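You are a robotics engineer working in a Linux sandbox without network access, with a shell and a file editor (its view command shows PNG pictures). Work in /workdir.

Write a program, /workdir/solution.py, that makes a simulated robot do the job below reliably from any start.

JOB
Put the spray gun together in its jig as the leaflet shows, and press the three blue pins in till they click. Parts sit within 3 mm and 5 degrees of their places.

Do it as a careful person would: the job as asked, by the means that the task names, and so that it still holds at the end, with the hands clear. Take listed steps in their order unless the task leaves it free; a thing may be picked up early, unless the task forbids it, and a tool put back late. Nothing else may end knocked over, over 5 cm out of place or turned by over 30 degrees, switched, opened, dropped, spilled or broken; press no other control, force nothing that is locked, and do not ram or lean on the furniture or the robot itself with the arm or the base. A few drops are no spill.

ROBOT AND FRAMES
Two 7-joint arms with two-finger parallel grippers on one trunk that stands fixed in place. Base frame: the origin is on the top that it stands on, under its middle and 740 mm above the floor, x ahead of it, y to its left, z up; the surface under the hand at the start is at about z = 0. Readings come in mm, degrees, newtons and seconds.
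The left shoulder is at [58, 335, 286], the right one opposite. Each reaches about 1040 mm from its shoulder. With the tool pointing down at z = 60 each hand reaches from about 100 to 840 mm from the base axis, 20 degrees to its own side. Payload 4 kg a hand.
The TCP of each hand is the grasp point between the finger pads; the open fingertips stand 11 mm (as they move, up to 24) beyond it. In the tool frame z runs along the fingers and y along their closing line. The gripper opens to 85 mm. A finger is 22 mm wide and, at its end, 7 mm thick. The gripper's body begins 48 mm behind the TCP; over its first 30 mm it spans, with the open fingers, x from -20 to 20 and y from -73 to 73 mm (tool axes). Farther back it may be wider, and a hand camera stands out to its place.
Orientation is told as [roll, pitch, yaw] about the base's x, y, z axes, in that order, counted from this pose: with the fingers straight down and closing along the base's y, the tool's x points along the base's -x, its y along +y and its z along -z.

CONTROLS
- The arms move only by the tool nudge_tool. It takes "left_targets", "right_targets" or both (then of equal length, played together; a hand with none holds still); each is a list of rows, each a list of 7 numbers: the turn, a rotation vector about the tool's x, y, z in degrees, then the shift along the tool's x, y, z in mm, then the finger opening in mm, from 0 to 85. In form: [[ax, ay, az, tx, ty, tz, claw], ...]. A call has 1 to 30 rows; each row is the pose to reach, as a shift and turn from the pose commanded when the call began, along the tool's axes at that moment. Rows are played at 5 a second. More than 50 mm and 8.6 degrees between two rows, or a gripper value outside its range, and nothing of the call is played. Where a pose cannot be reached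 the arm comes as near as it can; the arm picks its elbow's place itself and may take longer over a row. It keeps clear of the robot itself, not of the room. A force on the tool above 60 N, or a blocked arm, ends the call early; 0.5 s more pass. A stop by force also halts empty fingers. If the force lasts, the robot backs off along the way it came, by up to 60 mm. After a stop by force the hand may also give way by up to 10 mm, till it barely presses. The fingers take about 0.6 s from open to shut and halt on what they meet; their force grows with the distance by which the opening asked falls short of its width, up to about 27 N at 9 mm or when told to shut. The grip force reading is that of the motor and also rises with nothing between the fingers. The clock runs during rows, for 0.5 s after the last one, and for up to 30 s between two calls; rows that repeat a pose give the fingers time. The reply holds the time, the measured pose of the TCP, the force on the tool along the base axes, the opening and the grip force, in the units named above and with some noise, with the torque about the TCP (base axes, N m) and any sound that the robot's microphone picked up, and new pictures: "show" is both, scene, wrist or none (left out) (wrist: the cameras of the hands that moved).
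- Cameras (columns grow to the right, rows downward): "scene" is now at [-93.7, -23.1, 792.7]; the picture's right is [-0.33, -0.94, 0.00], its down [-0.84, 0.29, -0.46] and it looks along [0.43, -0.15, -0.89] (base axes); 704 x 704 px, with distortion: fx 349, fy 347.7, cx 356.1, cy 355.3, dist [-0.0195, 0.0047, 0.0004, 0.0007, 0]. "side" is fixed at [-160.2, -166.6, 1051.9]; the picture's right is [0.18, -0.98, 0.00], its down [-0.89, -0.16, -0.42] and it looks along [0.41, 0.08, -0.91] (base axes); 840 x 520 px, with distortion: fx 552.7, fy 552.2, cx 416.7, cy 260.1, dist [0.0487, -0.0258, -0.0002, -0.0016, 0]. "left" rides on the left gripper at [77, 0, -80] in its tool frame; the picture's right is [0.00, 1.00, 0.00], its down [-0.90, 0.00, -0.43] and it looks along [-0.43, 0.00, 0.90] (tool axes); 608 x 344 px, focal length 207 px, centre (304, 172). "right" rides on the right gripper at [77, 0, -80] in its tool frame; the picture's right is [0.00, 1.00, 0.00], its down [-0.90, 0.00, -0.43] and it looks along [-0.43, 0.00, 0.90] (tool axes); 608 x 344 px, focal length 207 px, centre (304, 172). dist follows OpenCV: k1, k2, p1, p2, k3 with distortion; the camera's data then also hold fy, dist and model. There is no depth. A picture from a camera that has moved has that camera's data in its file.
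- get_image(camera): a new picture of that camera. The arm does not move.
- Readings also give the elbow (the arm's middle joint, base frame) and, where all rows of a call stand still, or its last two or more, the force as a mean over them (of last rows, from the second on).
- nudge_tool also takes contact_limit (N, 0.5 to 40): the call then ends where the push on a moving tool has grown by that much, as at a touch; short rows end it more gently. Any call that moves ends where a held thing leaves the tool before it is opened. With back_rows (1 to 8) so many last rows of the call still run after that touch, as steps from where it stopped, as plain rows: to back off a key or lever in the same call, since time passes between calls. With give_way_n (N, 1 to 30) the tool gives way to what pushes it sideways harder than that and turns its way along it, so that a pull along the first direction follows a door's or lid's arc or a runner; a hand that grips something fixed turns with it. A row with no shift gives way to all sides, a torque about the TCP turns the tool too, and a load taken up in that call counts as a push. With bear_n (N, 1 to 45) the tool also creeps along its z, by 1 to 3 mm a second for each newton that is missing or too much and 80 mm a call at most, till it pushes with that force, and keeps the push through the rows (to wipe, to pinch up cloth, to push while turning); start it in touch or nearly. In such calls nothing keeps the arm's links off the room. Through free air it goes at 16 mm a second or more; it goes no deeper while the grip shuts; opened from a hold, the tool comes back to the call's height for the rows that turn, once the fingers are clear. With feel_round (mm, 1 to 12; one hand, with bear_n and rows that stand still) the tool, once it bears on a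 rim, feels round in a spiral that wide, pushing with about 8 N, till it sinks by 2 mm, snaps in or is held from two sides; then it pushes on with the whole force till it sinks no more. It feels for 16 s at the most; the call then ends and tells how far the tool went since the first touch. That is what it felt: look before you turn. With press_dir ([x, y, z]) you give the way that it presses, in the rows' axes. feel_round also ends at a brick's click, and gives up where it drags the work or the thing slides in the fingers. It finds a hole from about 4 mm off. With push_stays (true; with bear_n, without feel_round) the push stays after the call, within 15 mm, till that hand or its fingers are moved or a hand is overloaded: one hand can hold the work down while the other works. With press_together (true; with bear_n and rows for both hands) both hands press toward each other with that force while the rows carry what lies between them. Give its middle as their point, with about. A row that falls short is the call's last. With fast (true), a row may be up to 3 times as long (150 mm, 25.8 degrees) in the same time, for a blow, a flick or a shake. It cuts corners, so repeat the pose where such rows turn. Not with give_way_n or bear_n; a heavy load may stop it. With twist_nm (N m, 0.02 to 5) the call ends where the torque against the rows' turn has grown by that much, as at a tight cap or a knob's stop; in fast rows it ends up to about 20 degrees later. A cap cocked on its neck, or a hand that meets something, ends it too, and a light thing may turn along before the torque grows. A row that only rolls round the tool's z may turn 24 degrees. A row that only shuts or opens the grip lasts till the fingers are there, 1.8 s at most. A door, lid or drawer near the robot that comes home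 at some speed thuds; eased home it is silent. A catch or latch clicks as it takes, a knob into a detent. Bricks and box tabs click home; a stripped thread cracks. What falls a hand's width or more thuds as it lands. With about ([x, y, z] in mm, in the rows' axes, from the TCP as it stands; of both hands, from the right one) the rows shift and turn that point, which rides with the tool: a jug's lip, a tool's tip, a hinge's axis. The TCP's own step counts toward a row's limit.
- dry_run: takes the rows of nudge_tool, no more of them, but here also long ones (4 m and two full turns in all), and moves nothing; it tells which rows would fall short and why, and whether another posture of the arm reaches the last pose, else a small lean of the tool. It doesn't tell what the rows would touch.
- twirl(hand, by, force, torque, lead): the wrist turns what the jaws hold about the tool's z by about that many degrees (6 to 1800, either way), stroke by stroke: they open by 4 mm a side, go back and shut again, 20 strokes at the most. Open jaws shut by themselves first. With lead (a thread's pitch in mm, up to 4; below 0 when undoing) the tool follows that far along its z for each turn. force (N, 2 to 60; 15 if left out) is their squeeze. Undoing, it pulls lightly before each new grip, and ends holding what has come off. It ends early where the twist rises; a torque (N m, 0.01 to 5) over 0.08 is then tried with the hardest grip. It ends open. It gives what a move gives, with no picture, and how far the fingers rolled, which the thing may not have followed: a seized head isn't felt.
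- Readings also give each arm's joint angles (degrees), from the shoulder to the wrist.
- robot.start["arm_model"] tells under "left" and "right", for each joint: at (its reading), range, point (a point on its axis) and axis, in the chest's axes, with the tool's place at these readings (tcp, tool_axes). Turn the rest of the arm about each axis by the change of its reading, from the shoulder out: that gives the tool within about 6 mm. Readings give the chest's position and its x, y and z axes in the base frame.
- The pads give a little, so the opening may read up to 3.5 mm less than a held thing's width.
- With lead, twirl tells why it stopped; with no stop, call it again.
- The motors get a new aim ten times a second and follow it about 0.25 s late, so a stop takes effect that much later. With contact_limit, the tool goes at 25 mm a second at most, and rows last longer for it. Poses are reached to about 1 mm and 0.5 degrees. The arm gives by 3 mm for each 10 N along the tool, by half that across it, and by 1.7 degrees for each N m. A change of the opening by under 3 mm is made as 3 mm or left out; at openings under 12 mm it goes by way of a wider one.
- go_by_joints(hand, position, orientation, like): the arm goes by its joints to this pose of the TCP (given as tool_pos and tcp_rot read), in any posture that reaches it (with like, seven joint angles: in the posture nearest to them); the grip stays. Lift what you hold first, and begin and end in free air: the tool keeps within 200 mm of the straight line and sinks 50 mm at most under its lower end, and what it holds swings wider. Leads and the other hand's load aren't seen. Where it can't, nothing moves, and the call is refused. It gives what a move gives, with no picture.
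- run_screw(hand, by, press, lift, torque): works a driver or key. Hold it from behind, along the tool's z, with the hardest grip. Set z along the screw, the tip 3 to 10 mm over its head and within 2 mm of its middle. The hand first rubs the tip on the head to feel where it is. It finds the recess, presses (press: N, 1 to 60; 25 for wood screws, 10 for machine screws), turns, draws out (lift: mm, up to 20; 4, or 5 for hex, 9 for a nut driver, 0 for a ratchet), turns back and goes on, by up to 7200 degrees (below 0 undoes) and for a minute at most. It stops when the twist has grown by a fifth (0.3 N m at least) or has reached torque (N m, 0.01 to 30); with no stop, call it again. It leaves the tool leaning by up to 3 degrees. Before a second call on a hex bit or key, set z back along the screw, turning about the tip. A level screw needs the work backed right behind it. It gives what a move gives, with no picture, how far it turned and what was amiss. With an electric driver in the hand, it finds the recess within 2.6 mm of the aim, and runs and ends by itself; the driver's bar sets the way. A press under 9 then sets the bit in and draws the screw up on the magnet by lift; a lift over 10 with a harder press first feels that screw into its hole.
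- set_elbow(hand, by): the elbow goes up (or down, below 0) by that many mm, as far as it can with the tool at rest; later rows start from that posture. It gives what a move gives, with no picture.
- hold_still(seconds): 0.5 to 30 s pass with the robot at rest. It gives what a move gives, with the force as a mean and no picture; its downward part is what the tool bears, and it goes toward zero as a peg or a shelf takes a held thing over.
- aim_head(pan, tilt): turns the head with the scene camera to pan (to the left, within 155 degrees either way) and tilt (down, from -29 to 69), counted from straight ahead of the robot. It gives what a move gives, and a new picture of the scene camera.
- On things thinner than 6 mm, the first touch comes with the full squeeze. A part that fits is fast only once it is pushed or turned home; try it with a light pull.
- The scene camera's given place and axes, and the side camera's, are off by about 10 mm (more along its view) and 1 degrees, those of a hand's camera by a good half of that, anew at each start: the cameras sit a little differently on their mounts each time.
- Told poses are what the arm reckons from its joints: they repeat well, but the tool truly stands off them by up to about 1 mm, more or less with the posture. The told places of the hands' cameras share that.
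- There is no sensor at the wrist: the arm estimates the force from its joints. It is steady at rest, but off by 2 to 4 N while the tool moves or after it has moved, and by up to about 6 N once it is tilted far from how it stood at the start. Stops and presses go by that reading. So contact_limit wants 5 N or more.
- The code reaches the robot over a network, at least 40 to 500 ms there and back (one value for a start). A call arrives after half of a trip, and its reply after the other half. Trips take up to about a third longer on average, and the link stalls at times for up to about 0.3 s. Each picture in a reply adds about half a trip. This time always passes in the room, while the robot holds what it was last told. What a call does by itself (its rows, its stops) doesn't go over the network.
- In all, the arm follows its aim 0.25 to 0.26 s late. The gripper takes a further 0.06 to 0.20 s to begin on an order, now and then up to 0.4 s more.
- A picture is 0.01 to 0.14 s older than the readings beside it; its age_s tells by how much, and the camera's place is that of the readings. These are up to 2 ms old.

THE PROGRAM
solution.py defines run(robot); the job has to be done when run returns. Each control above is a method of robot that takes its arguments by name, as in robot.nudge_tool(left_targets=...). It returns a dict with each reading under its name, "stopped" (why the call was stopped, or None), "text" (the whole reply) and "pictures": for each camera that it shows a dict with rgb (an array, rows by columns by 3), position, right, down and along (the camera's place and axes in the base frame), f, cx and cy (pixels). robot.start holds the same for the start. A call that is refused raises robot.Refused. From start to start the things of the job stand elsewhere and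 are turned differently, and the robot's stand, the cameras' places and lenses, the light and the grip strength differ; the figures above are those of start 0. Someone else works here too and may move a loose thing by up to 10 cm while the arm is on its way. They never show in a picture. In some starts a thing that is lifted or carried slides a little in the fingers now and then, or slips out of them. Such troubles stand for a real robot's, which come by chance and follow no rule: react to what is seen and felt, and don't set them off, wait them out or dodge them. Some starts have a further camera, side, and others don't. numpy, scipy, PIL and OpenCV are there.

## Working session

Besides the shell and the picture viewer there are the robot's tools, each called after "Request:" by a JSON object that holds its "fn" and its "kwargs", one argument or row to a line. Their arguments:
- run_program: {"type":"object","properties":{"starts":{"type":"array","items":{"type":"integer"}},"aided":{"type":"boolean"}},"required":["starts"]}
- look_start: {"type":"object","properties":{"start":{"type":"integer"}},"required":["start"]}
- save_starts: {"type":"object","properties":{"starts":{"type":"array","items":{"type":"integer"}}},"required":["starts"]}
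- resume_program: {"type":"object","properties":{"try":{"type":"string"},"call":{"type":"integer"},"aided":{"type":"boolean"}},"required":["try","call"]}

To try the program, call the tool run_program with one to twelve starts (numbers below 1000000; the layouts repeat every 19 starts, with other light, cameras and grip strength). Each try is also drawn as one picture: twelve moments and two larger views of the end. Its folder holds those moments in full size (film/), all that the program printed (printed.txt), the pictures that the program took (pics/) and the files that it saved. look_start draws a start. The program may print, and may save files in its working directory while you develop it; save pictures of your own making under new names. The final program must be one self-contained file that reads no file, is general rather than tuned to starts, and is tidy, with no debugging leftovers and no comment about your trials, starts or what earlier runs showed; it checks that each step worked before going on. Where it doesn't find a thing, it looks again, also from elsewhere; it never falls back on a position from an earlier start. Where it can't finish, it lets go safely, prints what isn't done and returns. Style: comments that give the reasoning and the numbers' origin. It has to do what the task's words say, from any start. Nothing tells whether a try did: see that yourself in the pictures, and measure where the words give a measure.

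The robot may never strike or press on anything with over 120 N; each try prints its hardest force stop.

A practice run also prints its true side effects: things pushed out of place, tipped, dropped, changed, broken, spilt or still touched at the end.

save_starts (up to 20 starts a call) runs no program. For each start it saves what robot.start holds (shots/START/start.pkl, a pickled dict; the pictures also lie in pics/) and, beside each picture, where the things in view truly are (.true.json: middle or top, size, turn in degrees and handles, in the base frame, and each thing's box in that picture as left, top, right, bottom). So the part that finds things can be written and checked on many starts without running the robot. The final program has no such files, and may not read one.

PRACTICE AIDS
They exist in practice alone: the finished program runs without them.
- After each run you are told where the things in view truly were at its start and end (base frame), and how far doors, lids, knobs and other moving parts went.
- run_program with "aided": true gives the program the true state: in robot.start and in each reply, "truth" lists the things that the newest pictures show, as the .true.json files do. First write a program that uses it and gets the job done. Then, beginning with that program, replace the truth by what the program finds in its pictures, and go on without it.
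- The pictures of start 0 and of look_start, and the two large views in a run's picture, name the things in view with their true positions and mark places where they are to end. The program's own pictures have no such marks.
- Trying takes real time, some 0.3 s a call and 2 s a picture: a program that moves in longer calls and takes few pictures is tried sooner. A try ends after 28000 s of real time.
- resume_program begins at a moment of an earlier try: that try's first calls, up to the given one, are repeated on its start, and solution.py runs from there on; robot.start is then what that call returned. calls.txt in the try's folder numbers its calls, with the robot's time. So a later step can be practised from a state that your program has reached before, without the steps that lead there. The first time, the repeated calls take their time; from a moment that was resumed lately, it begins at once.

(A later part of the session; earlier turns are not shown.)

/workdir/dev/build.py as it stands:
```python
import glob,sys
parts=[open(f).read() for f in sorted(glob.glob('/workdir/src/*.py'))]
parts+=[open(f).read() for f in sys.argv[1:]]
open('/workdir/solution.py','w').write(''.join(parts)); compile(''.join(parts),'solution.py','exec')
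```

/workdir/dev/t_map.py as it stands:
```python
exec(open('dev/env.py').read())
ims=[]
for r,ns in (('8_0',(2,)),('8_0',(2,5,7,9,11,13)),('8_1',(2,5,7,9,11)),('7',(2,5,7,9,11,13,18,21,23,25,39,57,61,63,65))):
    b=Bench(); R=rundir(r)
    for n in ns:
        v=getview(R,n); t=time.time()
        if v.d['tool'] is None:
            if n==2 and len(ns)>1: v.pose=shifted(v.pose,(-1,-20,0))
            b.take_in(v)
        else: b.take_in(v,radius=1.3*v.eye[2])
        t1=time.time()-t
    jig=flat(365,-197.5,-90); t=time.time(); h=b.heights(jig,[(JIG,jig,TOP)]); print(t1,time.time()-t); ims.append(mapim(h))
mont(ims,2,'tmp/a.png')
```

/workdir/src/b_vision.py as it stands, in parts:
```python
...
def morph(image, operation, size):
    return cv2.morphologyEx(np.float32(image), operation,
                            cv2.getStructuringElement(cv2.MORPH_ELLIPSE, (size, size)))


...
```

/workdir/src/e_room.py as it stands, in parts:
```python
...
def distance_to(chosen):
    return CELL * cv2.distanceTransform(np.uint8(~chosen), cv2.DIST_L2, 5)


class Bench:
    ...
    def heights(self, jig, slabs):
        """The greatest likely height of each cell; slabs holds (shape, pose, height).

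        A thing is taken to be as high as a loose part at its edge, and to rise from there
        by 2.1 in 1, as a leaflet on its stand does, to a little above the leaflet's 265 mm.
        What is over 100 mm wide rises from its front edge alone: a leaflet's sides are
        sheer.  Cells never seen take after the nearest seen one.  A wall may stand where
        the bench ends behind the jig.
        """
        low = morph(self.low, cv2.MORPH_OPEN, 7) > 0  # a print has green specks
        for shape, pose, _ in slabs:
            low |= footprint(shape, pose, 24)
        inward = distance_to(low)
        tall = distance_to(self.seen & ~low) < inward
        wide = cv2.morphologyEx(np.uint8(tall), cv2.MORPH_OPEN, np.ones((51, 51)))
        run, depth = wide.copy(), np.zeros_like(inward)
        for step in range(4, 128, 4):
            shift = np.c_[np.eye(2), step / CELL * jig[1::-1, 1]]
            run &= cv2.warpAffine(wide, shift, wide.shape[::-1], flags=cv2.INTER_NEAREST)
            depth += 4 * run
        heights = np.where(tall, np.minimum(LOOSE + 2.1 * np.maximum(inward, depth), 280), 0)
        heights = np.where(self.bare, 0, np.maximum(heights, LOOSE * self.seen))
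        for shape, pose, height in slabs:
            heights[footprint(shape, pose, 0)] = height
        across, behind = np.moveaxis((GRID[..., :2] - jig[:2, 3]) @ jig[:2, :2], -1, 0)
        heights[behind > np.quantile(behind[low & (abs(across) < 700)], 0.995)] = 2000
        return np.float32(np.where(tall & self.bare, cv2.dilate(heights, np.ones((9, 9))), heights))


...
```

View /workdir/tmp/a.png

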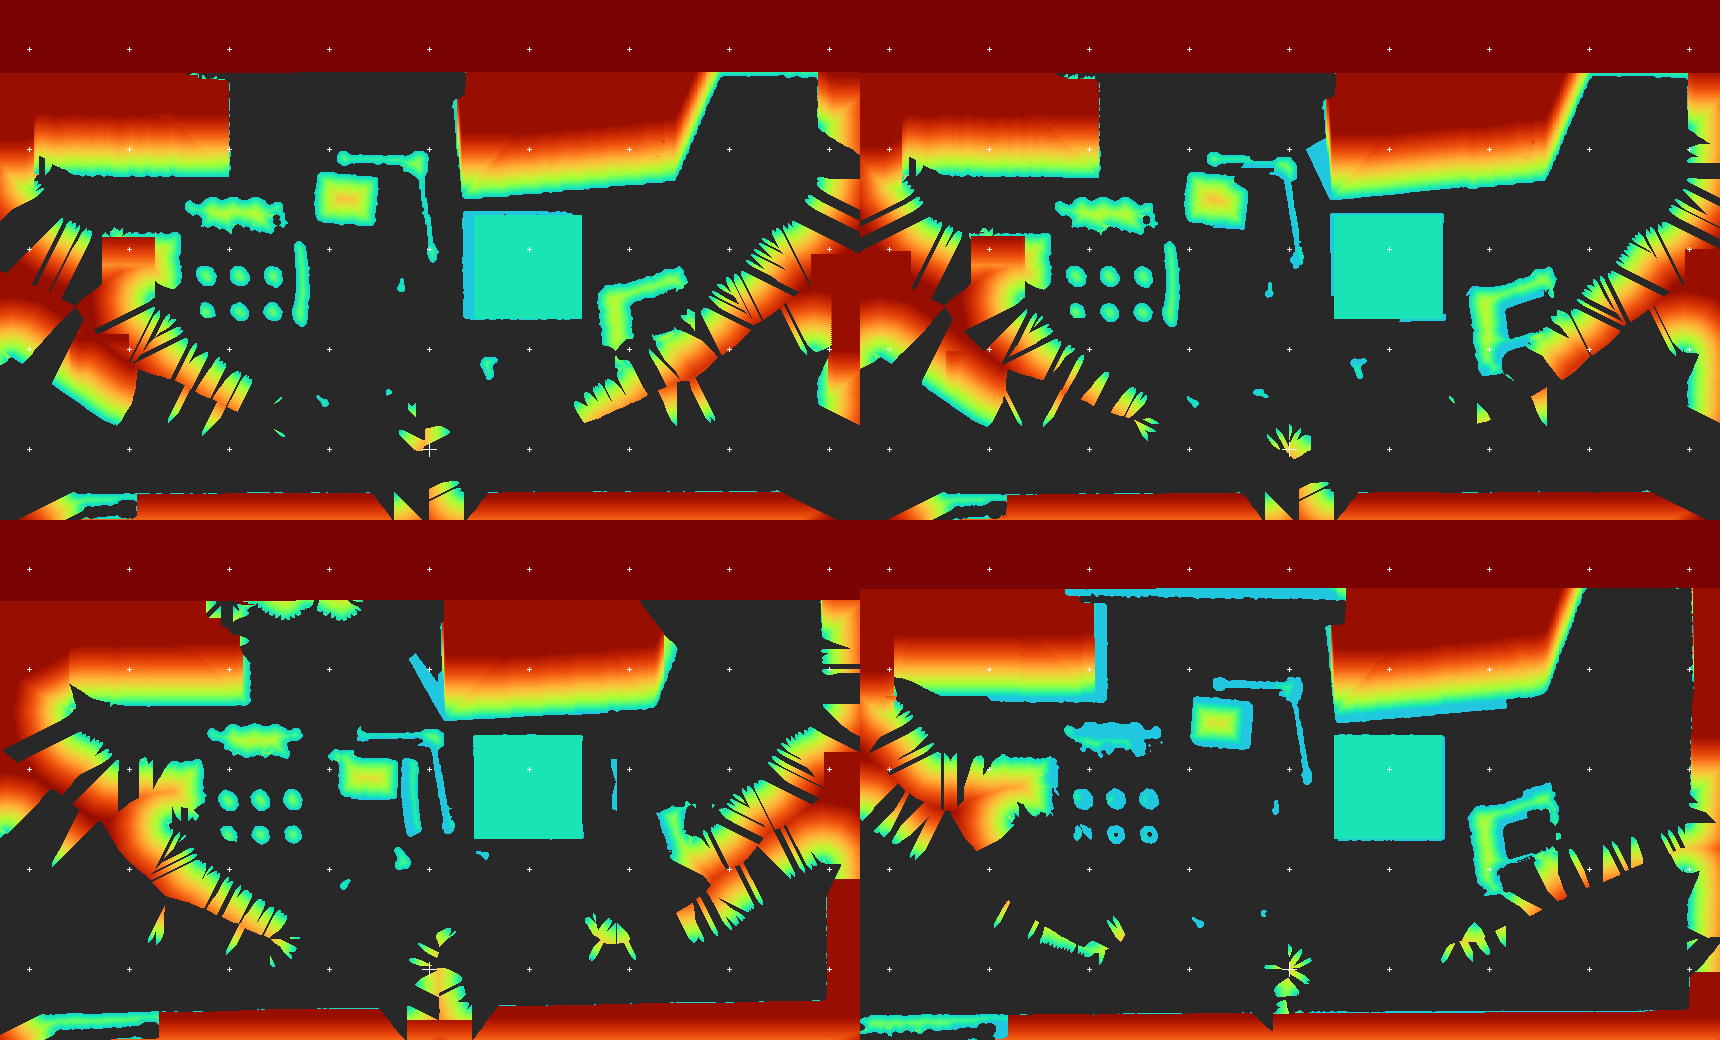

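View /workdir/start0/pics/000_scene.png

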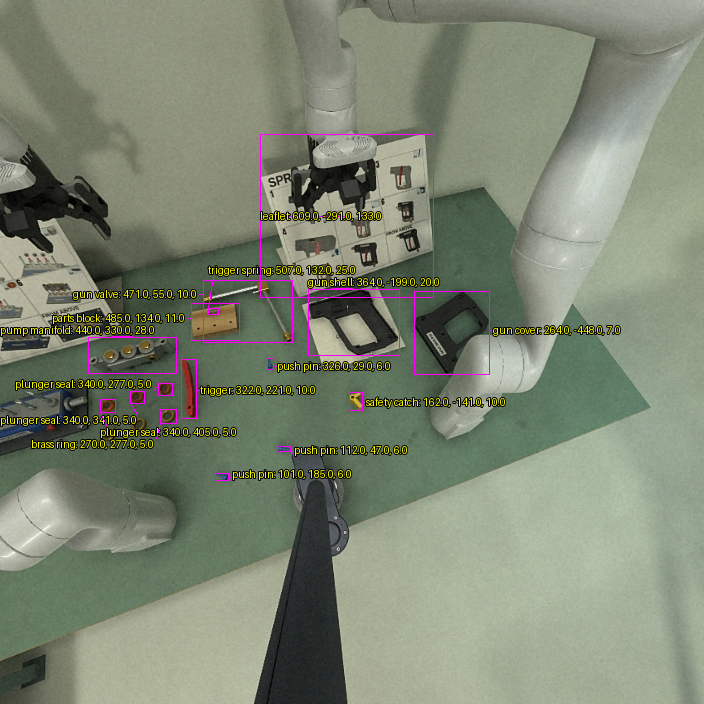

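```bash
cd /workdir; python3 - <<'E'
import re
s=open('src/e_room.py').read()
s=s.replace("""        tall = distance_to(self.seen & ~low) < inward
""","""        tall = distance_to(morph(self.seen & ~self.low & ~low, cv2.MORPH_OPEN, 5) > 0) < inward
""")
open('src/e_room.py','w').write(s)
E
python3 dev/t_map.py; python3 -c "
import cv2; i=cv2.imread('tmp/a.png'); cv2.imwrite('tmp/a.png',cv2.resize(i,None,fx=.7,fy=.7,interpolation=cv2.INTER_AREA))"
```

```text
0.33368849754333496 0.13138842582702637
0.062230587005615234 0.09581756591796875
0.08811664581298828 0.12327289581298828
0.2504262924194336 0.10975837707519531
```

View /workdir/tmp/a.png

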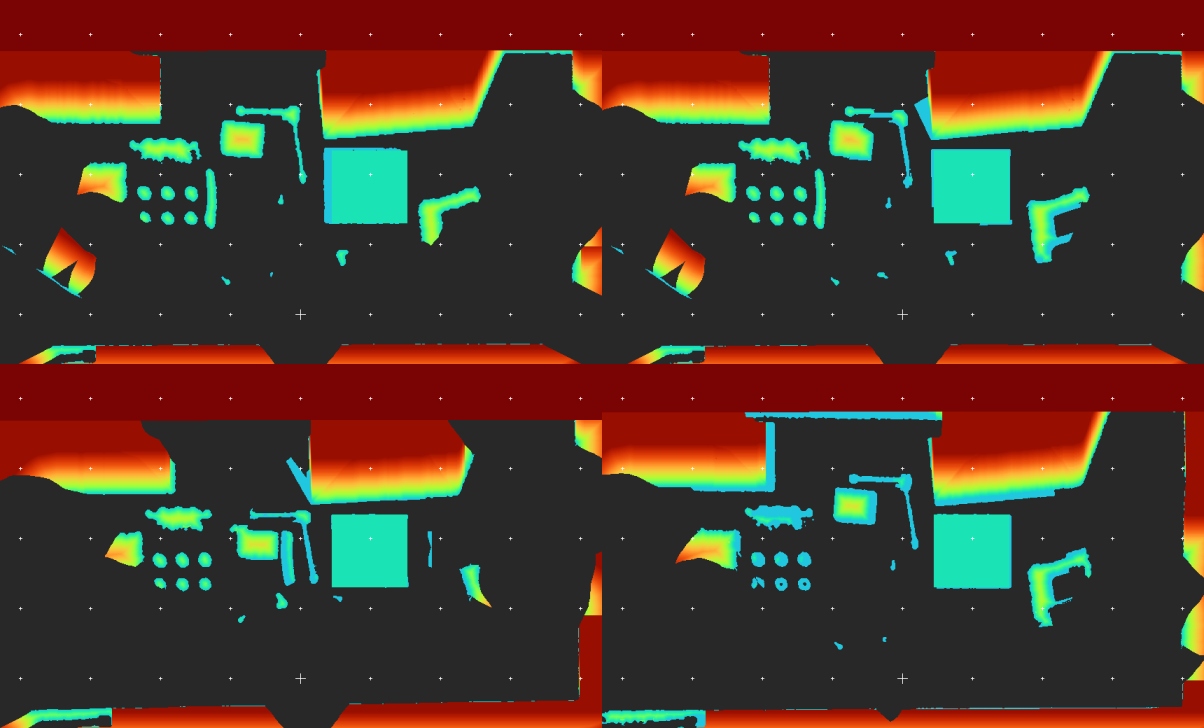

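```bash
cd /workdir; python3 dev/build.py dev/hooks.py dev/x2.py
```

```text
(no output)
```

Request:
{"fn": "run_program", "kwargs": {
  "starts": [0,2],
  "aided": true
}}

```text
start 0: the program ran to its end; ended at 329 s after 109 calls; force stops 0; side effects: sg cover is still touched; picture: runs/009_start0/film.png
truly, at the start (base frame, mm): safety catch middle [162.0, -141.0, 10.0], turned 101.0 degrees; trigger middle [322.0, 221.0, 10.0], turned 88.0 degrees; gun valve middle [471.0, 55.0, 10.0], turned -91.0 degrees; gun cover middle [264.0, -448.0, 7.0], turned 7.0 degrees; trigger spring middle [507.0, 132.0, 25.0], turned -95.0 degrees; push pin middle [326.0, 29.0, 6.0], turned -3.0 degrees; push pin middle [101.0, 185.0, 6.0], turned 50.0 degrees; push pin middle [112.0, 47.0, 6.0], turned -118.0 degrees; gun shell middle [364.0, -199.0, 20.0], turned -90.0 degrees; leaflet middle [609.0, -291.0, 133.0], turned -85.0 degrees; pump manifold middle [440.0, 330.0, 28.0], turned -90.0 degrees; parts block middle [485.0, 134.0, 11.0], turned -95.0 degrees; plunger seal middle [340.0, 277.0, 5.0], turned -90.0 degrees; plunger seal middle [340.0, 341.0, 5.0], turned -90.0 degrees; plunger seal middle [340.0, 405.0, 5.0], turned -90.0 degrees; brass ring middle [270.0, 277.0, 5.0], turned -90.0 degrees
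truly, at the end (base frame, mm): safety catch middle [298.0, -226.0, 19.0], turned -90.0 degrees; trigger middle [354.0, -201.0, 20.0], turned -88.0 degrees; gun valve middle [349.0, -174.0, 22.0], turned -90.0 degrees; gun cover middle [367.0, -199.0, 54.0], turned -90.0 degrees; trigger spring middle [420.0, -180.0, 20.0], turned 90.0 degrees; push pin middle [326.0, 29.0, 6.0], turned -3.0 degrees; push pin middle [101.0, 185.0, 6.0], turned 50.0 degrees; push pin middle [112.0, 47.0, 6.0], turned -118.0 degrees; gun shell middle [364.0, -199.0, 20.0], turned -90.0 degrees; leaflet middle [609.0, -301.0, 133.0], turned -84.0 degrees; ceramic plunger middle [340.0, 735.0, 20.0], turned -90.0 degrees; ceramic plunger middle [340.0, 793.0, 20.0], turned -90.0 degrees; parts block middle [485.0, 134.0, 11.0], turned -95.0 degrees; ceramic plunger middle [340.0, 851.0, 20.0], turned -90.0 degrees; brass ring middle [270.0, 405.0, 5.0], turned -90.0 degrees; plunger seal middle [340.0, 405.0, 5.0], turned -90.0 degrees
RUTH gun cover [264.0, -448.0, 7.0] 7.0 {'tilt': 0, 'foot_top_z': [0.0, 14.0]}
   TRUTH trigger spring [420.0, -180.0, 20.0] 90.0 {'tilt': 1, 'foot_top_z': [14.0, 25.0]}
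   TRUTH gun shell [364.0, -199.0, 20.0] -90.0 {'tilt': 0, 'foot_top_z': [6.0, 34.0]}
===== cover 316
  options (262.64,-452.88,0.00|[0. 0. 8.]) 120 ['rD0:2.9', 'rD1:5.9', 'rF10:16.1', 'rF4:16.1', 'rF8:16.7', 'rF3:16.7'] 0.1s
  #99 305s r go_by (247.3,-482.5,146.4|239.7,[-0.3 25.1]) gap 85.1/0 like-dev 1 q[-64, 17, 1, 130, -26, 52, 145] 
  fit v100 ['COVER', 'LABEL'] [-0.29  0.52  0.49 -1.51] [347, 62] [0.88 1.  ]
  fit v100 ['COVER', 'LABEL'] [-2.77 -1.23 -0.    0.78] [333, 63] [0.08 0.06]
  options (263.02,-448.82,0.49|[0.  0.  6.5]) 0 ['rD0:2.9', 'rD1:6.0', 'rF10:16.1', 'rF4:16.1', 'rF3:16.7', 'rF8:16.7'] 0.2s
  #101 308s r go_by (315.1,-434.7,69.4|-71.6,[ 0.2 -0.1]) gap 85.1/0 like-dev 1 q[-24, 23, -1, 136, 1, 20, 130] 
  fit v102 ['COVER', 'LABEL'] [-0.44  1.28  0.76  0.08] [478, 133] [0.86 0.11]
  #103 313s r nudge (315.4,-434.0,24.7|-71.7,[ 0.2 -0.1]) gap 55.9/0 F[-1.2, 0.3, 0.8] 
  #104 314s r nudge (315.6,-433.8,24.9|-71.6,[ 0.3 -0.1]) gap 44.4/27 F[-0.7, 0.9, 0.7] 
  #105 316s r nudge (315.0,-433.8,73.1|-71.7,[ 0.3 -0.1]) gap 44.4/27 F[0.4, -1.4, -3.3] 
  #106 324s r go_by (375.1,-250.6,72.1|191.6,[-0.1 -0.4]) gap 44.4/27 like-dev 1 q[14, 26, 1, 127, -1, 27, -1] 
  fit v107 ['COVER', 'LABEL'] [-0.47 -0.38  0.04  0.25  0.25 -0.03] [439, 208] [0.67 0.46]
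  fit v107 ['SHELL'] [ 0.08 -0.61 -0.05  0.69] [65] [0.91]
  #108 327s r nudge (375.4,-251.4,53.3|191.2,[ 0.2 -0.6]) gap 44.4/27 F[-0.1, -1.8, 0.9] stopped in row 11 (right hand): the force on the tool changed by as much as was asked; the commanded pose now lies on the row's line, as far along as the tool got
  #109 329s r nudge (375.2,-251.3,71.9|191.3,[ 0.2 -0.3]) gap 44.4/27 F[0.9, -1.1, -4.6] 
MISHAP the cover didn't go down to its place
eft_grasp_force: 0.0
left_joint angles: [-134.4, 28.3, -96.4, 96.1, 28.3, 87.7, 146.1]
left_elbow: [-84.1, 459.8, 658.8]
right_tool_pos: [375.2, -251.3, 71.9]
right_tcp_rot: [0.2, -0.3, -168.7]
right_force: [0.9, -1.1, -4.6]
right_ft_torque: [0.1, 0.06, -0.02]
right_finger_gap: 44.4
right_grasp_force: 26.7
right_joint angles: [14.9, 26.3, 1.2, 127.3, -0.7, 26.7, -2.0]
right_elbow: [242.0, -287.0, 662.9]
right joints allow a turn about the tool's z of: [240.0, -250.0]
chest position: [-0.1, -0.1, 285.8]
chest axes: [[1.0, 0.0, 0.0], [0.0, 1.0, 0.0], [0.0, 0.0, 1.0]]
head pan, tilt: [39.9, 55.0]

start 2: the program ran to its end; ended at 576 s after 190 calls; force stops 0; side effects: sg pin2 is still touched; picture: runs/009_start2/film.png
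truly, at the start (base frame, mm): safety catch middle [184.0, 5.0, 10.0], turned -108.0 degrees; trigger middle [502.0, -62.0, 10.0], turned 2.0 degrees; gun valve middle [377.0, 95.0, 10.0], turned -90.0 degrees; gun cover middle [315.0, -458.0, 7.0], turned 113.0 degrees; trigger spring middle [373.0, 127.0, 25.0], turned -109.0 degrees; push pin middle [93.0, 79.0, 6.0], turned 55.0 degrees; push pin middle [191.0, 238.0, 6.0], turned 106.0 degrees; push pin middle [168.0, -136.0, 6.0], turned 172.0 degrees; leaflet middle [629.0, -150.0, 133.0], turned -90.0 degrees; parts block middle [352.0, 134.0, 11.0], turned -109.0 degrees; gun shell middle [364.0, -149.0, 20.0], turned -90.0 degrees; pump manifold middle [440.0, 380.0, 28.0], turned -90.0 degrees; plunger seal middle [340.0, 327.0, 5.0], turned -90.0 degrees; brass ring middle [270.0, 327.0, 5.0], turned -90.0 degrees; plunger seal middle [340.0, 391.0, 5.0], turned -90.0 degrees; brass ring middle [270.0, 391.0, 5.0], turned -90.0 degrees
truly, at the end (base frame, mm): safety catch middle [297.0, -176.0, 20.0], turned -91.0 degrees; trigger middle [354.0, -148.0, 20.0], turned -90.0 degrees; gun valve middle [349.0, -127.0, 20.0], turned -90.0 degrees; gun cover middle [364.0, -148.0, 27.0], turned -90.0 degrees; trigger spring middle [420.0, -129.0, 20.0], turned 89.0 degrees; push pin middle [93.0, 79.0, 6.0], turned 55.0 degrees; push pin middle [191.0, 238.0, 6.0], turned 106.0 degrees; push pin middle [168.0, -136.0, 54.0], turned 81.0 degrees; gun shell middle [364.0, -148.0, 20.0], turned -90.0 degrees; parts block middle [352.0, 134.0, 11.0], turned -109.0 degrees; brass ring middle [270.0, 455.0, 5.0], turned -90.0 degrees; ceramic plunger middle [340.0, 843.0, 20.0], turned -90.0 degrees; plunger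 seal middle [340.0, 455.0, 5.0], turned -90.0 degrees; brass ring middle [270.0, 391.0, 5.0], turned -90.0 degrees; leaflet middle [629.0, -150.0, 133.0], turned -90.0 degrees; ceramic plunger middle [340.0, 901.0, 20.0], turned -90.0 degrees
5036496350365
   TRUTH safety catch [297.0, -176.0, 20.0] -91.0 {'tilt': 1, 'foot_top_z': [9.0, 30.0]}
   TRUTH trigger [354.0, -148.0, 20.0] -90.0 {'tilt': 0, 'foot_top_z': [10.0, 29.0]}
   TRUTH gun valve [349.0, -127.0, 20.0] -90.0 {'tilt': 0, 'foot_top_z': [10.0, 30.0]}
   TRUTH gun cover [364.0, -148.0, 27.0] -90.0 {'tilt': 0, 'foot_top_z': [20.0, 34.0]}
   TRUTH trigger spring [420.0, -129.0, 20.0] 89.0 {'tilt': 1, 'foot_top_z': [14.0, 25.0]}
   TRUTH gun shell [364.0, -148.0, 20.0] -90.0 {'tilt': 0, 'foot_top_z': [6.0, 34.0]}
===== pin 1 559
  options (180.92,-136.60,5.75|[  0.   0. 176.]) 120 ['rD1:5.4', 'lD1:9.6', 'lF2:17.5', 'lF3:17.5', 'rF11:18.2', 'rF6:18.3'] 0.2s
  #183 562s r go_by (149.9,-105.5,63.8|119.9,[-0.1 24.7]) gap 84.8/0 like-dev 2 q[46, 50, -59, 125, 53, 68, 157] 
  fit v184 ['PIN'] [-0.42  0.33 -0.    3.19] [34] [1.]
  options (180.00,-137.93,5.75|[  0.    0.  171.2]) 0 ['rD1:5.4', 'lD1:9.8', 'lF2:17.5', 'lF3:17.5', 'rF6:18.5', 'rF11:18.5'] 0.3s
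  #185 567s r go_by (202.0,-141.2,62.6|-8.6,[ 0.3 52.2]) gap 84.8/0 like-dev 3 q[2, 55, -28, 113, -7, 60, 149] 
  fit v186 ['PIN'] [-0.58  0.09 -0.    0.82] [32] [0.84]
  #187 572s r nudge (187.7,-139.0,24.4|-7.8,[ 0.3 52. ]) gap 25.9/0 F[-0.5, -1.7, 0.1] 
  #188 573s r nudge (187.7,-139.0,24.4|-7.8,[ 0.3 52. ]) gap 12.0/45 F[-0.6, -1.7, 0.1] 
  #189 575s r nudge (187.8,-138.8,72.2|-8.0,[-0.1 52.2]) gap 12.0/45 F[-2.1, -1.2, 0.5] 
   REFUSED go_by_joints {'hand': 'right', 'position': [423.56937314008746, -93.26231589652359, 83.15444597731152], 'orientation': [6.3611093629270335e-15, -37.99917507629774, 89.42010634154605], 'like': [-14.927931444099327, 41.03203749333088, -31.175113979576977, 122.27818026202779, -51.69942487977165, 22.640473159810423, -50.59973816621833]} go_by_joints was refused: it found no way there; nothing moved
MISHAP go_by_joints was refused: it found no way there; nothing moved
left_grasp_force: 0.0
left_joint angles: [7.5, 13.9, 95.7, 99.3, -14.0, 82.2, 110.5]
left_elbow: [168.0, 327.8, 693.0]
right_tool_pos: [187.8, -138.8, 72.2]
right_tcp_rot: [-0.2, 52.2, -8.1]
right_force: [-2.1, -1.2, 0.5]
right_ft_torque: [-0.05, -0.36, -0.21]
right_finger_gap: 12.0
right_grasp_force: 45.0
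right_joint angles: [3.2, 53.5, -28.6, 114.6, -7.9, 59.9, 148.2]
right_elbow: [396.0, -317.1, 539.0]
right joints allow a turn about the tool's z of: [360.0, -120.0]
chest position: [0.0, 0.2, 285.6]
chest axes: [[1.0, 0.0, 0.0], [0.0, 1.0, 0.0], [0.0, 0.0, 1.0]]
head pan, tilt: [40.1, 55.0]
```

```bash
cd /workdir; grep -v TRUTH runs/009_start0/printed.txt | cut -c1-210 | sed -n 1,175p
```

```text
  fit v2 ['SHELL'] [ 0.37 -1.08  5.51  0.01] [147] [0.93]
jig (365.40,-176.51,0.01|[ -0.   -0.  -90.5])
  #3 19s l go_by (172.6,639.8,339.7|-20.1,[ 0.2 -0.1]) gap 85.1/0 like-dev 9 q[-136, 18, -85, 96, 18, 82, -110] 
  #4 21s r go_by (394.3,-193.0,154.7|-30.1,[ 0.1 24.9]) gap 85.1/0 like-dev 1 q[-14, 36, -35, 100, 2, 66, 131] 
  fit v5 ['SHELL'] [ 3.31 -7.98  6.18  0.05] [339] [0.68]
  #6 25s r go_by (363.2,-162.9,95.0|89.8,[-0.1 24.8]) gap 85.1/0 like-dev 3 q[2, 68, -80, 108, 64, 99, 165] 
  #8 35s r go_by (374.4,-191.1,90.4|210.2,[ 0.1 -4.9]) gap 85.1/0 like-dev 1 q[10, 29, -19, 118, 15, 40, -9] 
  #10 41s r go_by (363.1,-231.6,114.5|269.8,[ 0.  24.9]) gap 85.1/0 like-dev 2 q[-47, 35, -56, 129, 8, 28, 79] 
  fit v5 ['SHELL', 'PLATE', 'SHELL'] [ 1.38  1.59  3.84 -0.28 -0.16  0.53  0.08  1.54 -0.47  0.16  0.18  0.04  0.07 -0.06 -0.13 -0.02  0.01 -0.07 -0.15  0.03 -0.2   0.05 -0.03  0.07  0.2   0.17 -0.03 -0.02  0.0
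mount (1.38,1.59,3.84|[-0.3 -0.2  0.5]) jig (364.94,-197.56,0.00|[ -0.   -0.  -90.3])
===== safety catch 45
  options (170.61,-130.36,0.00|[  0.   0. 104.]) 120 ['lD0:6.6', 'lD2:7.7', 'lD1:8.1', 'rF5:18.0', 'rF9:18.0', 'rF7:18.1'] 0.2s
  #12 51s r go_by (172.8,-640.5,339.7|-69.9,[0.1 0.1]) gap 85.1/0 like-dev 4 q[-134, 29, -96, 96, 28, 88, 146] 
  #13 54s l go_by (282.9,214.3,242.4|192.6,[-0.1 13.2]) gap 85.1/0 like-dev 7 q[-75, 15, -125, 128, 29, 58, -78] 
  #14 63s l go_by (381.8,-168.4,154.8|60.1,[ 0.3 25.1]) gap 85.1/0 like-dev 1 q[29, 45, -29, 79, -5, 51, 74] 
  #16 68s l go_by (352.3,-184.9,121.2|128.7,[ 0.2 25. ]) gap 85.1/0 like-dev 1 q[74, 36, 17, 101, -16, 20, 3] 
  #17 72s l go_by (331.4,-197.3,95.0|179.7,[-0.2 25.1]) gap 85.1/0 like-dev 1 q[96, 51, 39, 84, -8, 44, -66] 
  #19 77s l go_by (365.4,-208.5,91.1|-89.9,[ 0.1 10. ]) gap 85.1/0 like-dev 1 q[67, 61, 12, 48, -6, 81, -149] 
  #21 93s l go_by (367.9,-198.7,120.0|-30.2,[-0.2 10.1]) gap 85.1/0 like-dev 2 q[52, 59, -14, 47, 6, 83, 148] 
  fit v15 ['SHELL', 'PLATE', 'SHELL'] [ 4.52 -5.51 -7.   -0.39  0.06  0.22  0.01 -0.09  0.37  0.12  0.07  0.1  -0.02  0.01 -0.08 -0.02  0.   -0.03  0.07  0.07 -0.07  0.01 -0.   -0.01  0.   -0.14  0.02 -0.03  0.
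  #23 97s l go_by (195.6,-139.3,73.4|-0.1,[-0.2 24.9]) gap 85.1/0 like-dev 3 q[51, 49, -16, 85, -12, 59, 124] 
  fit v24 ['CATCH'] [ 0.2   0.37  0.02 -1.88] [59] [0.97]
  options (172.07,-131.20,0.02|[  0.    0.  102.1]) 0 ['lD0:1.6', 'lD2:2.7', 'lD1:3.1', 'lF3:14.4', 'lF8:14.4', 'lF5:16.3'] 0.2s
  #25 109s l go_by (153.0,-138.8,79.6|201.9,[-0.2 -0.1]) gap 85.1/0 like-dev 1 q[98, 41, 30, 99, -26, 48, -78] 
  fit v26 ['CATCH'] [-0.82 -0.37 -0.01 -0.29] [62] [0.98]
  #27 114s l nudge (152.3,-139.0,34.6|201.9,[-0.3 -0.1]) gap 19.6/0 F[-1.7, -0.2, -1.0] 
  #28 115s l nudge (152.3,-139.1,34.8|201.9,[-0.3 -0.1]) gap 8.9/27 F[-1.5, -0.1, -0.9] 
  #29 117s l nudge (152.4,-139.0,82.2|201.9,[-0.2 -0.1]) gap 8.9/27 F[-2.4, -0.4, -0.2] 
  #30 126s l go_by (291.6,-221.1,82.8|27.3,[-0.1 -0.2]) gap 8.9/26 like-dev 3 q[66, 51, -3, 70, 3, 60, 84] 
  #31 128s l go_by (306.0,-229.3,82.5|10.0,[ 0.1 -0. ]) gap 8.9/27 like-dev 1 q[60, 54, -14, 65, 12, 63, 96] 
  fit v32 ['CATCH'] [ 0.01 -0.07 -0.04 -0.28 -0.92  0.29] [46] [0.93]
  fit v32 ['SHELL'] [-0.06 -0.16 -0.02  0.16] [190] [0.93]
  #33 132s l nudge (306.4,-229.1,44.4|10.4,[-0.2  0.8]) gap 8.9/27 F[-0.9, -1.1, -0.2] 
  #34 134s l nudge (306.4,-229.1,44.4|10.4,[-0.2  0.8]) gap 14.8/0 F[-0.9, -1.2, -0.1] 
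  #35 137s l nudge (306.1,-229.2,89.6|10.4,[-0.5  0.7]) gap 84.7/0 F[-3.4, -1.2, -2.1] 
  fit v36 ['SHELL'] [ 0.32 -0.4  -0.1   0.46] [312] [0.85]
  fit v36 ['CATCH'] [ 0.65  0.34 -0.01  1.  ] [63] [1.]
safety catch sits (-0.14,0.78,-0.01|[0. 0. 1.]) 1.0
===== trigger 146
  options (272.01,234.33,0.00|[ 0.  0. 88.]) 120 ['lD1:3.1', 'rD0:4.4', 'lD0:5.0', 'lD4:5.0', 'lD3:5.4', 'rD2:6.3'] 0.2s
  #37 142s l go_by (353.8,249.3,127.3|29.7,[-0. 25.]) gap 84.7/0 like-dev 1 q[-11, 32, -19, 110, -6, 60, 147] 
  fit v38 ['TRIGGER'] [-0.28  0.71  0.01 -0.13] [130] [0.98]
  options (268.80,224.22,0.01|[ 0.   0.  87.9]) 0 ['lD1:3.0', 'rD0:4.3', 'lD0:4.9', 'lD4:5.0', 'lD3:5.3', 'rD2:6.2'] 0.4s
  #39 145s l go_by (309.1,218.3,73.9|-8.0,[ 0.1 15.1]) gap 84.7/0 like-dev 2 q[-6, 36, -37, 122, 22, 45, 142] 
  fit v40 ['TRIGGER'] [-0.23 -0.14  0.04 -0.02] [165] [0.9]
  #41 150s l nudge (304.8,218.3,30.1|-7.9,[ 0.1 15.1]) gap 24.1/0 F[-2.5, -0.4, -0.4] 
  #42 151s l nudge (304.9,218.3,30.3|-7.9,[ 0.1 15.1]) gap 12.9/27 F[-2.3, -0.8, 0.4] 
  #43 153s l nudge (304.4,218.9,77.7|-7.9,[ 0.1 15.1]) gap 12.9/27 F[-2.8, -0.4, -2.2] 
  #44 161s l go_by (345.9,-44.5,78.2|107.7,[-0.1 15.1]) gap 12.9/27 like-dev 0 q[36, 34, -18, 114, 12, 19, 12] 
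  #45 162s l go_by (352.0,-82.0,78.4|124.5,[-0.  14.9]) gap 12.9/26 like-dev 1 q[54, 35, -1, 109, 0, 21, 1] 
  #46 164s l go_by (358.0,-119.8,78.1|140.9,[-0.2 15. ]) gap 12.9/27 like-dev 1 q[69, 39, 15, 102, -10, 27, -11] 
  #47 166s l go_by (370.2,-195.1,77.8|173.8,[-0.1 15.1]) gap 12.9/26 like-dev 1 q[80, 50, 27, 79, -11, 46, -50] 
  fit v48 ['TRIGGER'] [-0.77 -0.04 -0.39 -0.99 -0.34  0.9 ] [87] [0.94]
  fit v48 ['SHELL'] [ 0.02  0.13  0.08 -0.03] [289] [0.9]
  #49 171s l nudge (371.4,-196.0,40.7|175.1,[-0.5 15.3]) gap 12.6/27 F[-1.3, -1.3, 3.4] 
  #50 172s l nudge (370.8,-195.3,39.6|175.1,[-0.5 15.3]) gap 18.5/0 F[-1.8, 0.0, 0.9] 
  #51 175s l nudge (365.6,-195.9,84.3|175.0,[-0.7 15.3]) gap 85.1/0 F[-1.6, -0.9, -1.4] 
  fit v52 ['SHELL'] [ 0.09  0.44 -0.15  0.33] [360] [0.84]
  fit v52 ['TRIGGER'] [-0.26 -0.28  0.05 -0.21] [164] [0.9]
trigger sits (0.47,-0.26,0.05|[ 0.   0.  -0.2]) 0.9024390243902439
===== spring 196
  options (492.18,142.86,25.50|[ -0.  -0. -96.]) 120 ['rD0:inf', 'rD1:inf', 'lD0:inf', 'lD1:inf'] 0.0s
  #53 182s l go_by (450.9,119.1,71.4|210.0,[-0.2 40.2]) gap 85.1/0 like-dev 1 q[66, 41, 16, 120, 64, 33, -144] 
  coil v54 (506.44,132.44,25.50|[ 0.   0.  83.5]) 0.74
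  options (506.44,132.44,25.50|[ 0.   0.  83.5]) 0 ['lD0:2.4', 'lD1:2.4', 'rD0:5.4', 'rD1:5.4'] 0.2s
  #55 186s l go_by (506.6,133.1,91.8|263.6,[ 0.1 -0.1]) gap 85.1/0 like-dev 0 q[14, 39, -16, 95, 14, 48, -119] 
  coil v56 (506.31,130.64,25.50|[ 0.   0.  82.7]) 0.73
  #57 191s l nudge (506.5,130.5,47.1|262.5,[ 0.1 -0.1]) gap 18.9/0 F[-2.2, 0.0, -1.4] 
  #58 192s l nudge (506.5,130.5,47.1|262.6,[ 0.1 -0.1]) gap 10.7/27 F[-1.5, 0.1, -1.3] 
  #59 194s l nudge (506.4,130.9,74.3|262.6,[ 0.2 -0.1]) gap 10.7/26 F[-0.1, -0.4, 0.4] 
  #60 200s l go_by (446.1,-85.7,74.5|141.6,[ 0.  -0.2]) gap 10.4/27 like-dev 1 q[40, 49, -14, 77, 12, 55, -18] 
  #61 203s l go_by (419.5,-178.4,74.6|90.1,[ 0.1 -0.2]) gap 10.4/27 like-dev 1 q[49, 56, -13, 62, 12, 64, 28] 
  fit v62 ['SHELL'] [ 0.04  0.43 -0.1   0.54] [431] [0.84]
  #63 207s l nudge (420.6,-178.2,42.8|89.7,[-0.  -0.1]) gap 10.4/27 F[-2.1, -1.6, 0.5] 
  #64 208s l nudge (420.6,-178.2,42.8|89.7,[-0.  -0.1]) gap 16.6/0 F[-2.1, -1.6, 0.4] 
  #65 211s l nudge (420.7,-178.4,88.1|89.6,[-0.1  0.1]) gap 85.1/0 F[-2.7, -0.9, 0.0] 
  fit v66 ['SHELL'] [0.   0.03 0.03 0.55] [452] [0.85]
  coil v66 (420.14,-176.65,20.55|[  0.    0.  -88.7]) 0.75
spring sits (-1.70,-0.23,-0.00|[0.  0.  1.5]) 0.7507003
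===== valve 238
  options (563.55,-0.46,9.50|[  0.   0. -88.]) 120 ['lD0:2.7', 'rD0:4.0', 'lF1:14.9', 'lF6:14.9', 'lF2:16.5', 'lF8:16.5'] 0.1s
  #67 218s l go_by (477.9,91.5,156.0|89.9,[ 0.  24.8]) gap 85.1/0 like-dev 2 q[0, 31, -21, 104, -20, 41, 88] 
  fit v68 ['BRASS', 'PIPES'] [ 0.97 -1.23  0.03 -2.69] [80, 155] [0.46 0.27]
  #69 225s l go_by (172.4,640.0,340.1|69.9,[-0.3 -0. ]) gap 85.1/0 like-dev 4 q[-135, 28, -96, 96, 28, 88, 146] 
  options (472.65,313.48,9.50|[  0.   0. -88.]) 120 ['lD0:2.0', 'lF1:14.2', 'lF6:14.2', 'lF3:16.3', 'lF7:16.4', 'lF2:18.0'] 0.2s
  #72 233s l go_by (385.9,418.9,228.6|35.0,[ 0.1 21.7]) gap 85.1/0 like-dev 1 q[-54, 34, -53, 94, 15, 84, 142] 
  #73 234s l go_by (416.8,387.9,206.0|30.1,[-0.2 25. ]) gap 85.1/0 like-dev 1 q[-43, 40, -48, 89, 15, 85, 143] 
  #74 236s l go_by (416.4,387.9,155.5|30.1,[-0.1 25.1]) gap 85.1/0 like-dev 1 q[-35, 39, -33, 93, 10, 76, 150] 
  fit v75 ['BRASS', 'PIPES'] [ 0.55 -0.54  0.01  0.78] [90, 154] [0.09 0.29]
  fit v75 ['BRASS', 'PIPES'] [ 0.84 -0.38 -0.01  1.3 ] [92, 156] [0.1  0.22]
  fit v75 ['BRASS', 'PIPES'] [0.63 0.91 0.   0.8 ] [90, 152] [0.09 0.3 ]
  options (448.45,-258.75,0.55|[ -0.   -0.  -90.2]) 120 ['rD0:3.3', 'lD0:4.3', 'lF1:16.6', 'lF6:16.6', 'rF1:17.2', 'rF6:17.3'] 0.2s
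  #80 245s l go_by (416.9,387.9,205.3|30.1,[-0.2 25. ]) gap 85.1/0 like-dev 1 q[-43, 40, -48, 89, 15, 85, 143] 
  #81 250s l go_by (233.8,577.1,343.9|60.0,[0.1 6.1]) gap 85.1/0 like-dev 5 q[-119, 22, -88, 95, 19, 90, 150] 
  #82 251s l go_by (172.2,639.8,339.5|69.8,[0. 0.]) gap 85.1/0 like-dev 4 q[-134, 28, -96, 96, 28, 88, 146] 
  #83 256s r go_by (382.7,-227.5,146.8|-60.2,[ 0.3 24.8]) gap 85.1/0 like-dev 2 q[-38, 37, -54, 112, 7, 52, 104] 
  fit v84 ['BRASS', 'PIPES'] [ 0.32  1.5  -0.12 -3.12] [92, 160] [0.71 0.66]
  options (554.74,-6.59,9.38|[ -0.   -0.  -91.1]) 0 ['rD0:0.9', 'lD0:5.7', 'rF1:14.8', 'rF6:14.8', 'rF2:16.4', 'rF8:16.4'] 0.2s
  #85 262s r go_by (473.0,-73.0,96.0|220.3,[-0.2  7.2]) gap 85.1/0 like-dev 2 q[41, 34, 15, 104, -17, 37, 24] 
  #86 264s r go_by (510.3,-10.7,75.4|188.5,[-0.2 -0. ]) gap 85.1/0 like-dev 1 q[50, 48, 26, 82, -24, 55, -9] 
  fit v87 ['BRASS', 'PIPES'] [-1.34  0.07  0.2  -0.05] [164, 239] [0.65 0.55]
  #88 269s r nudge (508.1,-11.0,30.1|188.5,[-0.3 -0. ]) gap 20.0/0 F[0.6, -3.1, 0.8] 
  #89 270s r nudge (508.3,-11.1,30.4|188.5,[-0.2 -0. ]) gap 11.5/27 F[0.6, -3.3, 1.8] 
  #90 272s r nudge (508.5,-11.0,78.1|188.5,[-0.1 -0.1]) gap 11.5/26 F[-0.6, -0.6, -3.5] 
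  #91 274s r go_by (507.3,-10.1,128.2|188.5,[-0.1 -0.1]) gap 11.5/27 like-dev 1 q[50, 43, 27, 80, -21, 62, -11] 
  #92 277s r go_by (406.9,-202.9,128.0|189.6,[-0.1 -0.1]) gap 11.5/27 like-dev 1 q[37, 23, 22, 117, -13, 42, 3] 
  #93 279s r go_by (387.6,-241.4,78.1|189.5,[ 0.  -0.1]) gap 11.5/27 like-dev 1 q[30, 27, 21, 125, -18, 31, 13] 
  fit v94 ['BRASS', 'PIPES'] [-1.2   1.39  0.41 -4.89 -4.02 -0.32] [165, 247] [0.25 0.68]
  fit v94 ['SHELL'] [-0.44  0.11 -0.38  0.1 ] [319] [0.73]
  #95 283s r nudge (387.1,-241.4,46.4|188.8,[-5.   3.8]) gap 11.5/27 F[-1.9, -1.0, 2.9] 
  #96 285s r nudge (387.1,-241.5,46.4|188.8,[-5.   3.8]) gap 17.8/0 F[-0.6, 0.1, -0.7] 
  #97 288s r nudge (385.8,-243.3,89.9|188.8,[-5.1  4.1]) gap 85.1/0 F[-0.6, 0.8, -2.1] 
  fit v98 ['SHELL'] [-0.36  2.43  0.22  0.08] [351] [0.67]
  fit v98 ['BRASS', 'PIPES'] [-3.09  1.95 -0.09 -0.19] [147, 224] [0.47 0.71]
valve sits (-1.66,-3.30,-0.09|[ 0.   0.  -0.2]) 0.6172506738544474
===== cover 316
  options (262.64,-452.88,0.00|[0. 0. 8.]) 120 ['rD0:2.9', 'rD1:5.9', 'rF10:16.1', 'rF4:16.1', 'rF8:16.7', 'rF3:16.7'] 0.1s
  #99 305s r go_by (247.3,-482.5,146.4|239.7,[-0.3 25.1]) gap 85.1/0 like-dev 1 q[-64, 17, 1, 130, -26, 52, 145] 
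  fit v100 ['COVER', 'LABEL'] [-0.29  0.52  0.49 -1.51] [347, 62] [0.88 1.  ]
  fit v100 ['COVER', 'LABEL'] [-2.77 -1.23 -0.    0.78] [333, 63] [0.08 0.06]
  options (263.02,-448.82,0.49|[0.  0.  6.5]) 0 ['rD0:2.9', 'rD1:6.0', 'rF10:16.1', 'rF4:16.1', 'rF3:16.7', 'rF8:16.7'] 0.2s
  #101 308s r go_by (315.1,-434.7,69.4|-71.6,[ 0.2 -0.1]) gap 85.1/0 like-dev 1 q[-24, 23, -1, 136, 1, 20, 130] 
  fit v102 ['COVER', 'LABEL'] [-0.44  1.28  0.76  0.08] [478, 133] [0.86 0.11]
  #103 313s r nudge (315.4,-434.0,24.7|-71.7,[ 0.2 -0.1]) gap 55.9/0 F[-1.2, 0.3, 0.8] 
  #104 314s r nudge (315.6,-433.8,24.9|-71.6,[ 0.3 -0.1]) gap 44.4/27 F[-0.7, 0.9, 0.7] 
  #105 316s r nudge (315.0,-433.8,73.1|-71.7,[ 0.3 -0.1]) gap 44.4/27 F[0.4, -1.4, -3.3] 
  #106 324s r go_by (375.1,-250.6,72.1|191.6,[-0.1 -0.4]) gap 44.4/27 like-dev 1 q[14, 26, 1, 127, -1, 27, -1] 
  fit v107 ['COVER', 'LABEL'] [-0.47 -0.38  0.04  0.25  0.25 -0.03] [439, 208] [0.67 0.46]
  fit v107 ['SHELL'] [ 0.08 -0.61 -0.05  0.69] [65] [0.91]
  #108 327s r nudge (375.4,-251.4,53.3|191.2,[ 0.2 -0.6]) gap 44.4/27 F[-0.1, -1.8, 0.9] stopped in row 11 (right hand): the force on the tool changed by as much as was asked; the commanded pose now lies on the
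  #109 329s r nudge (375.2,-251.3,71.9|191.3,[ 0.2 -0.3]) gap 44.4/27 F[0.9, -1.1, -4.6] 
MISHAP the cover didn't go down to its place
eft_grasp_force: 0.0
left_joint angles: [-134.4, 28.3, -96.4, 96.1, 28.3, 87.7, 146.1]
left_elbow: [-84.1, 459.8, 658.8]
right_tool_pos: [375.2, -251.3, 71.9]
right_tcp_rot: [0.2, -0.3, -168.7]
right_force: [0.9, -1.1, -4.6]
right_ft_torque: [0.1, 0.06, -0.02]
right_finger_gap: 44.4
right_grasp_force: 26.7
right_joint angles: [14.9, 26.3, 1.2, 127.3, -0.7, 26.7, -2.0]
right_elbow: [242.0, -287.0, 662.9]
right joints allow a turn about the tool's z of: [240.0, -250.0]
chest position: [-0.1, -0.1, 285.8]
chest axes: [[1.0, 0.0, 0.0], [0.0, 1.0, 0.0], [0.0, 0.0, 1.0]]
head pan, tilt: [39.9, 55.0]
```

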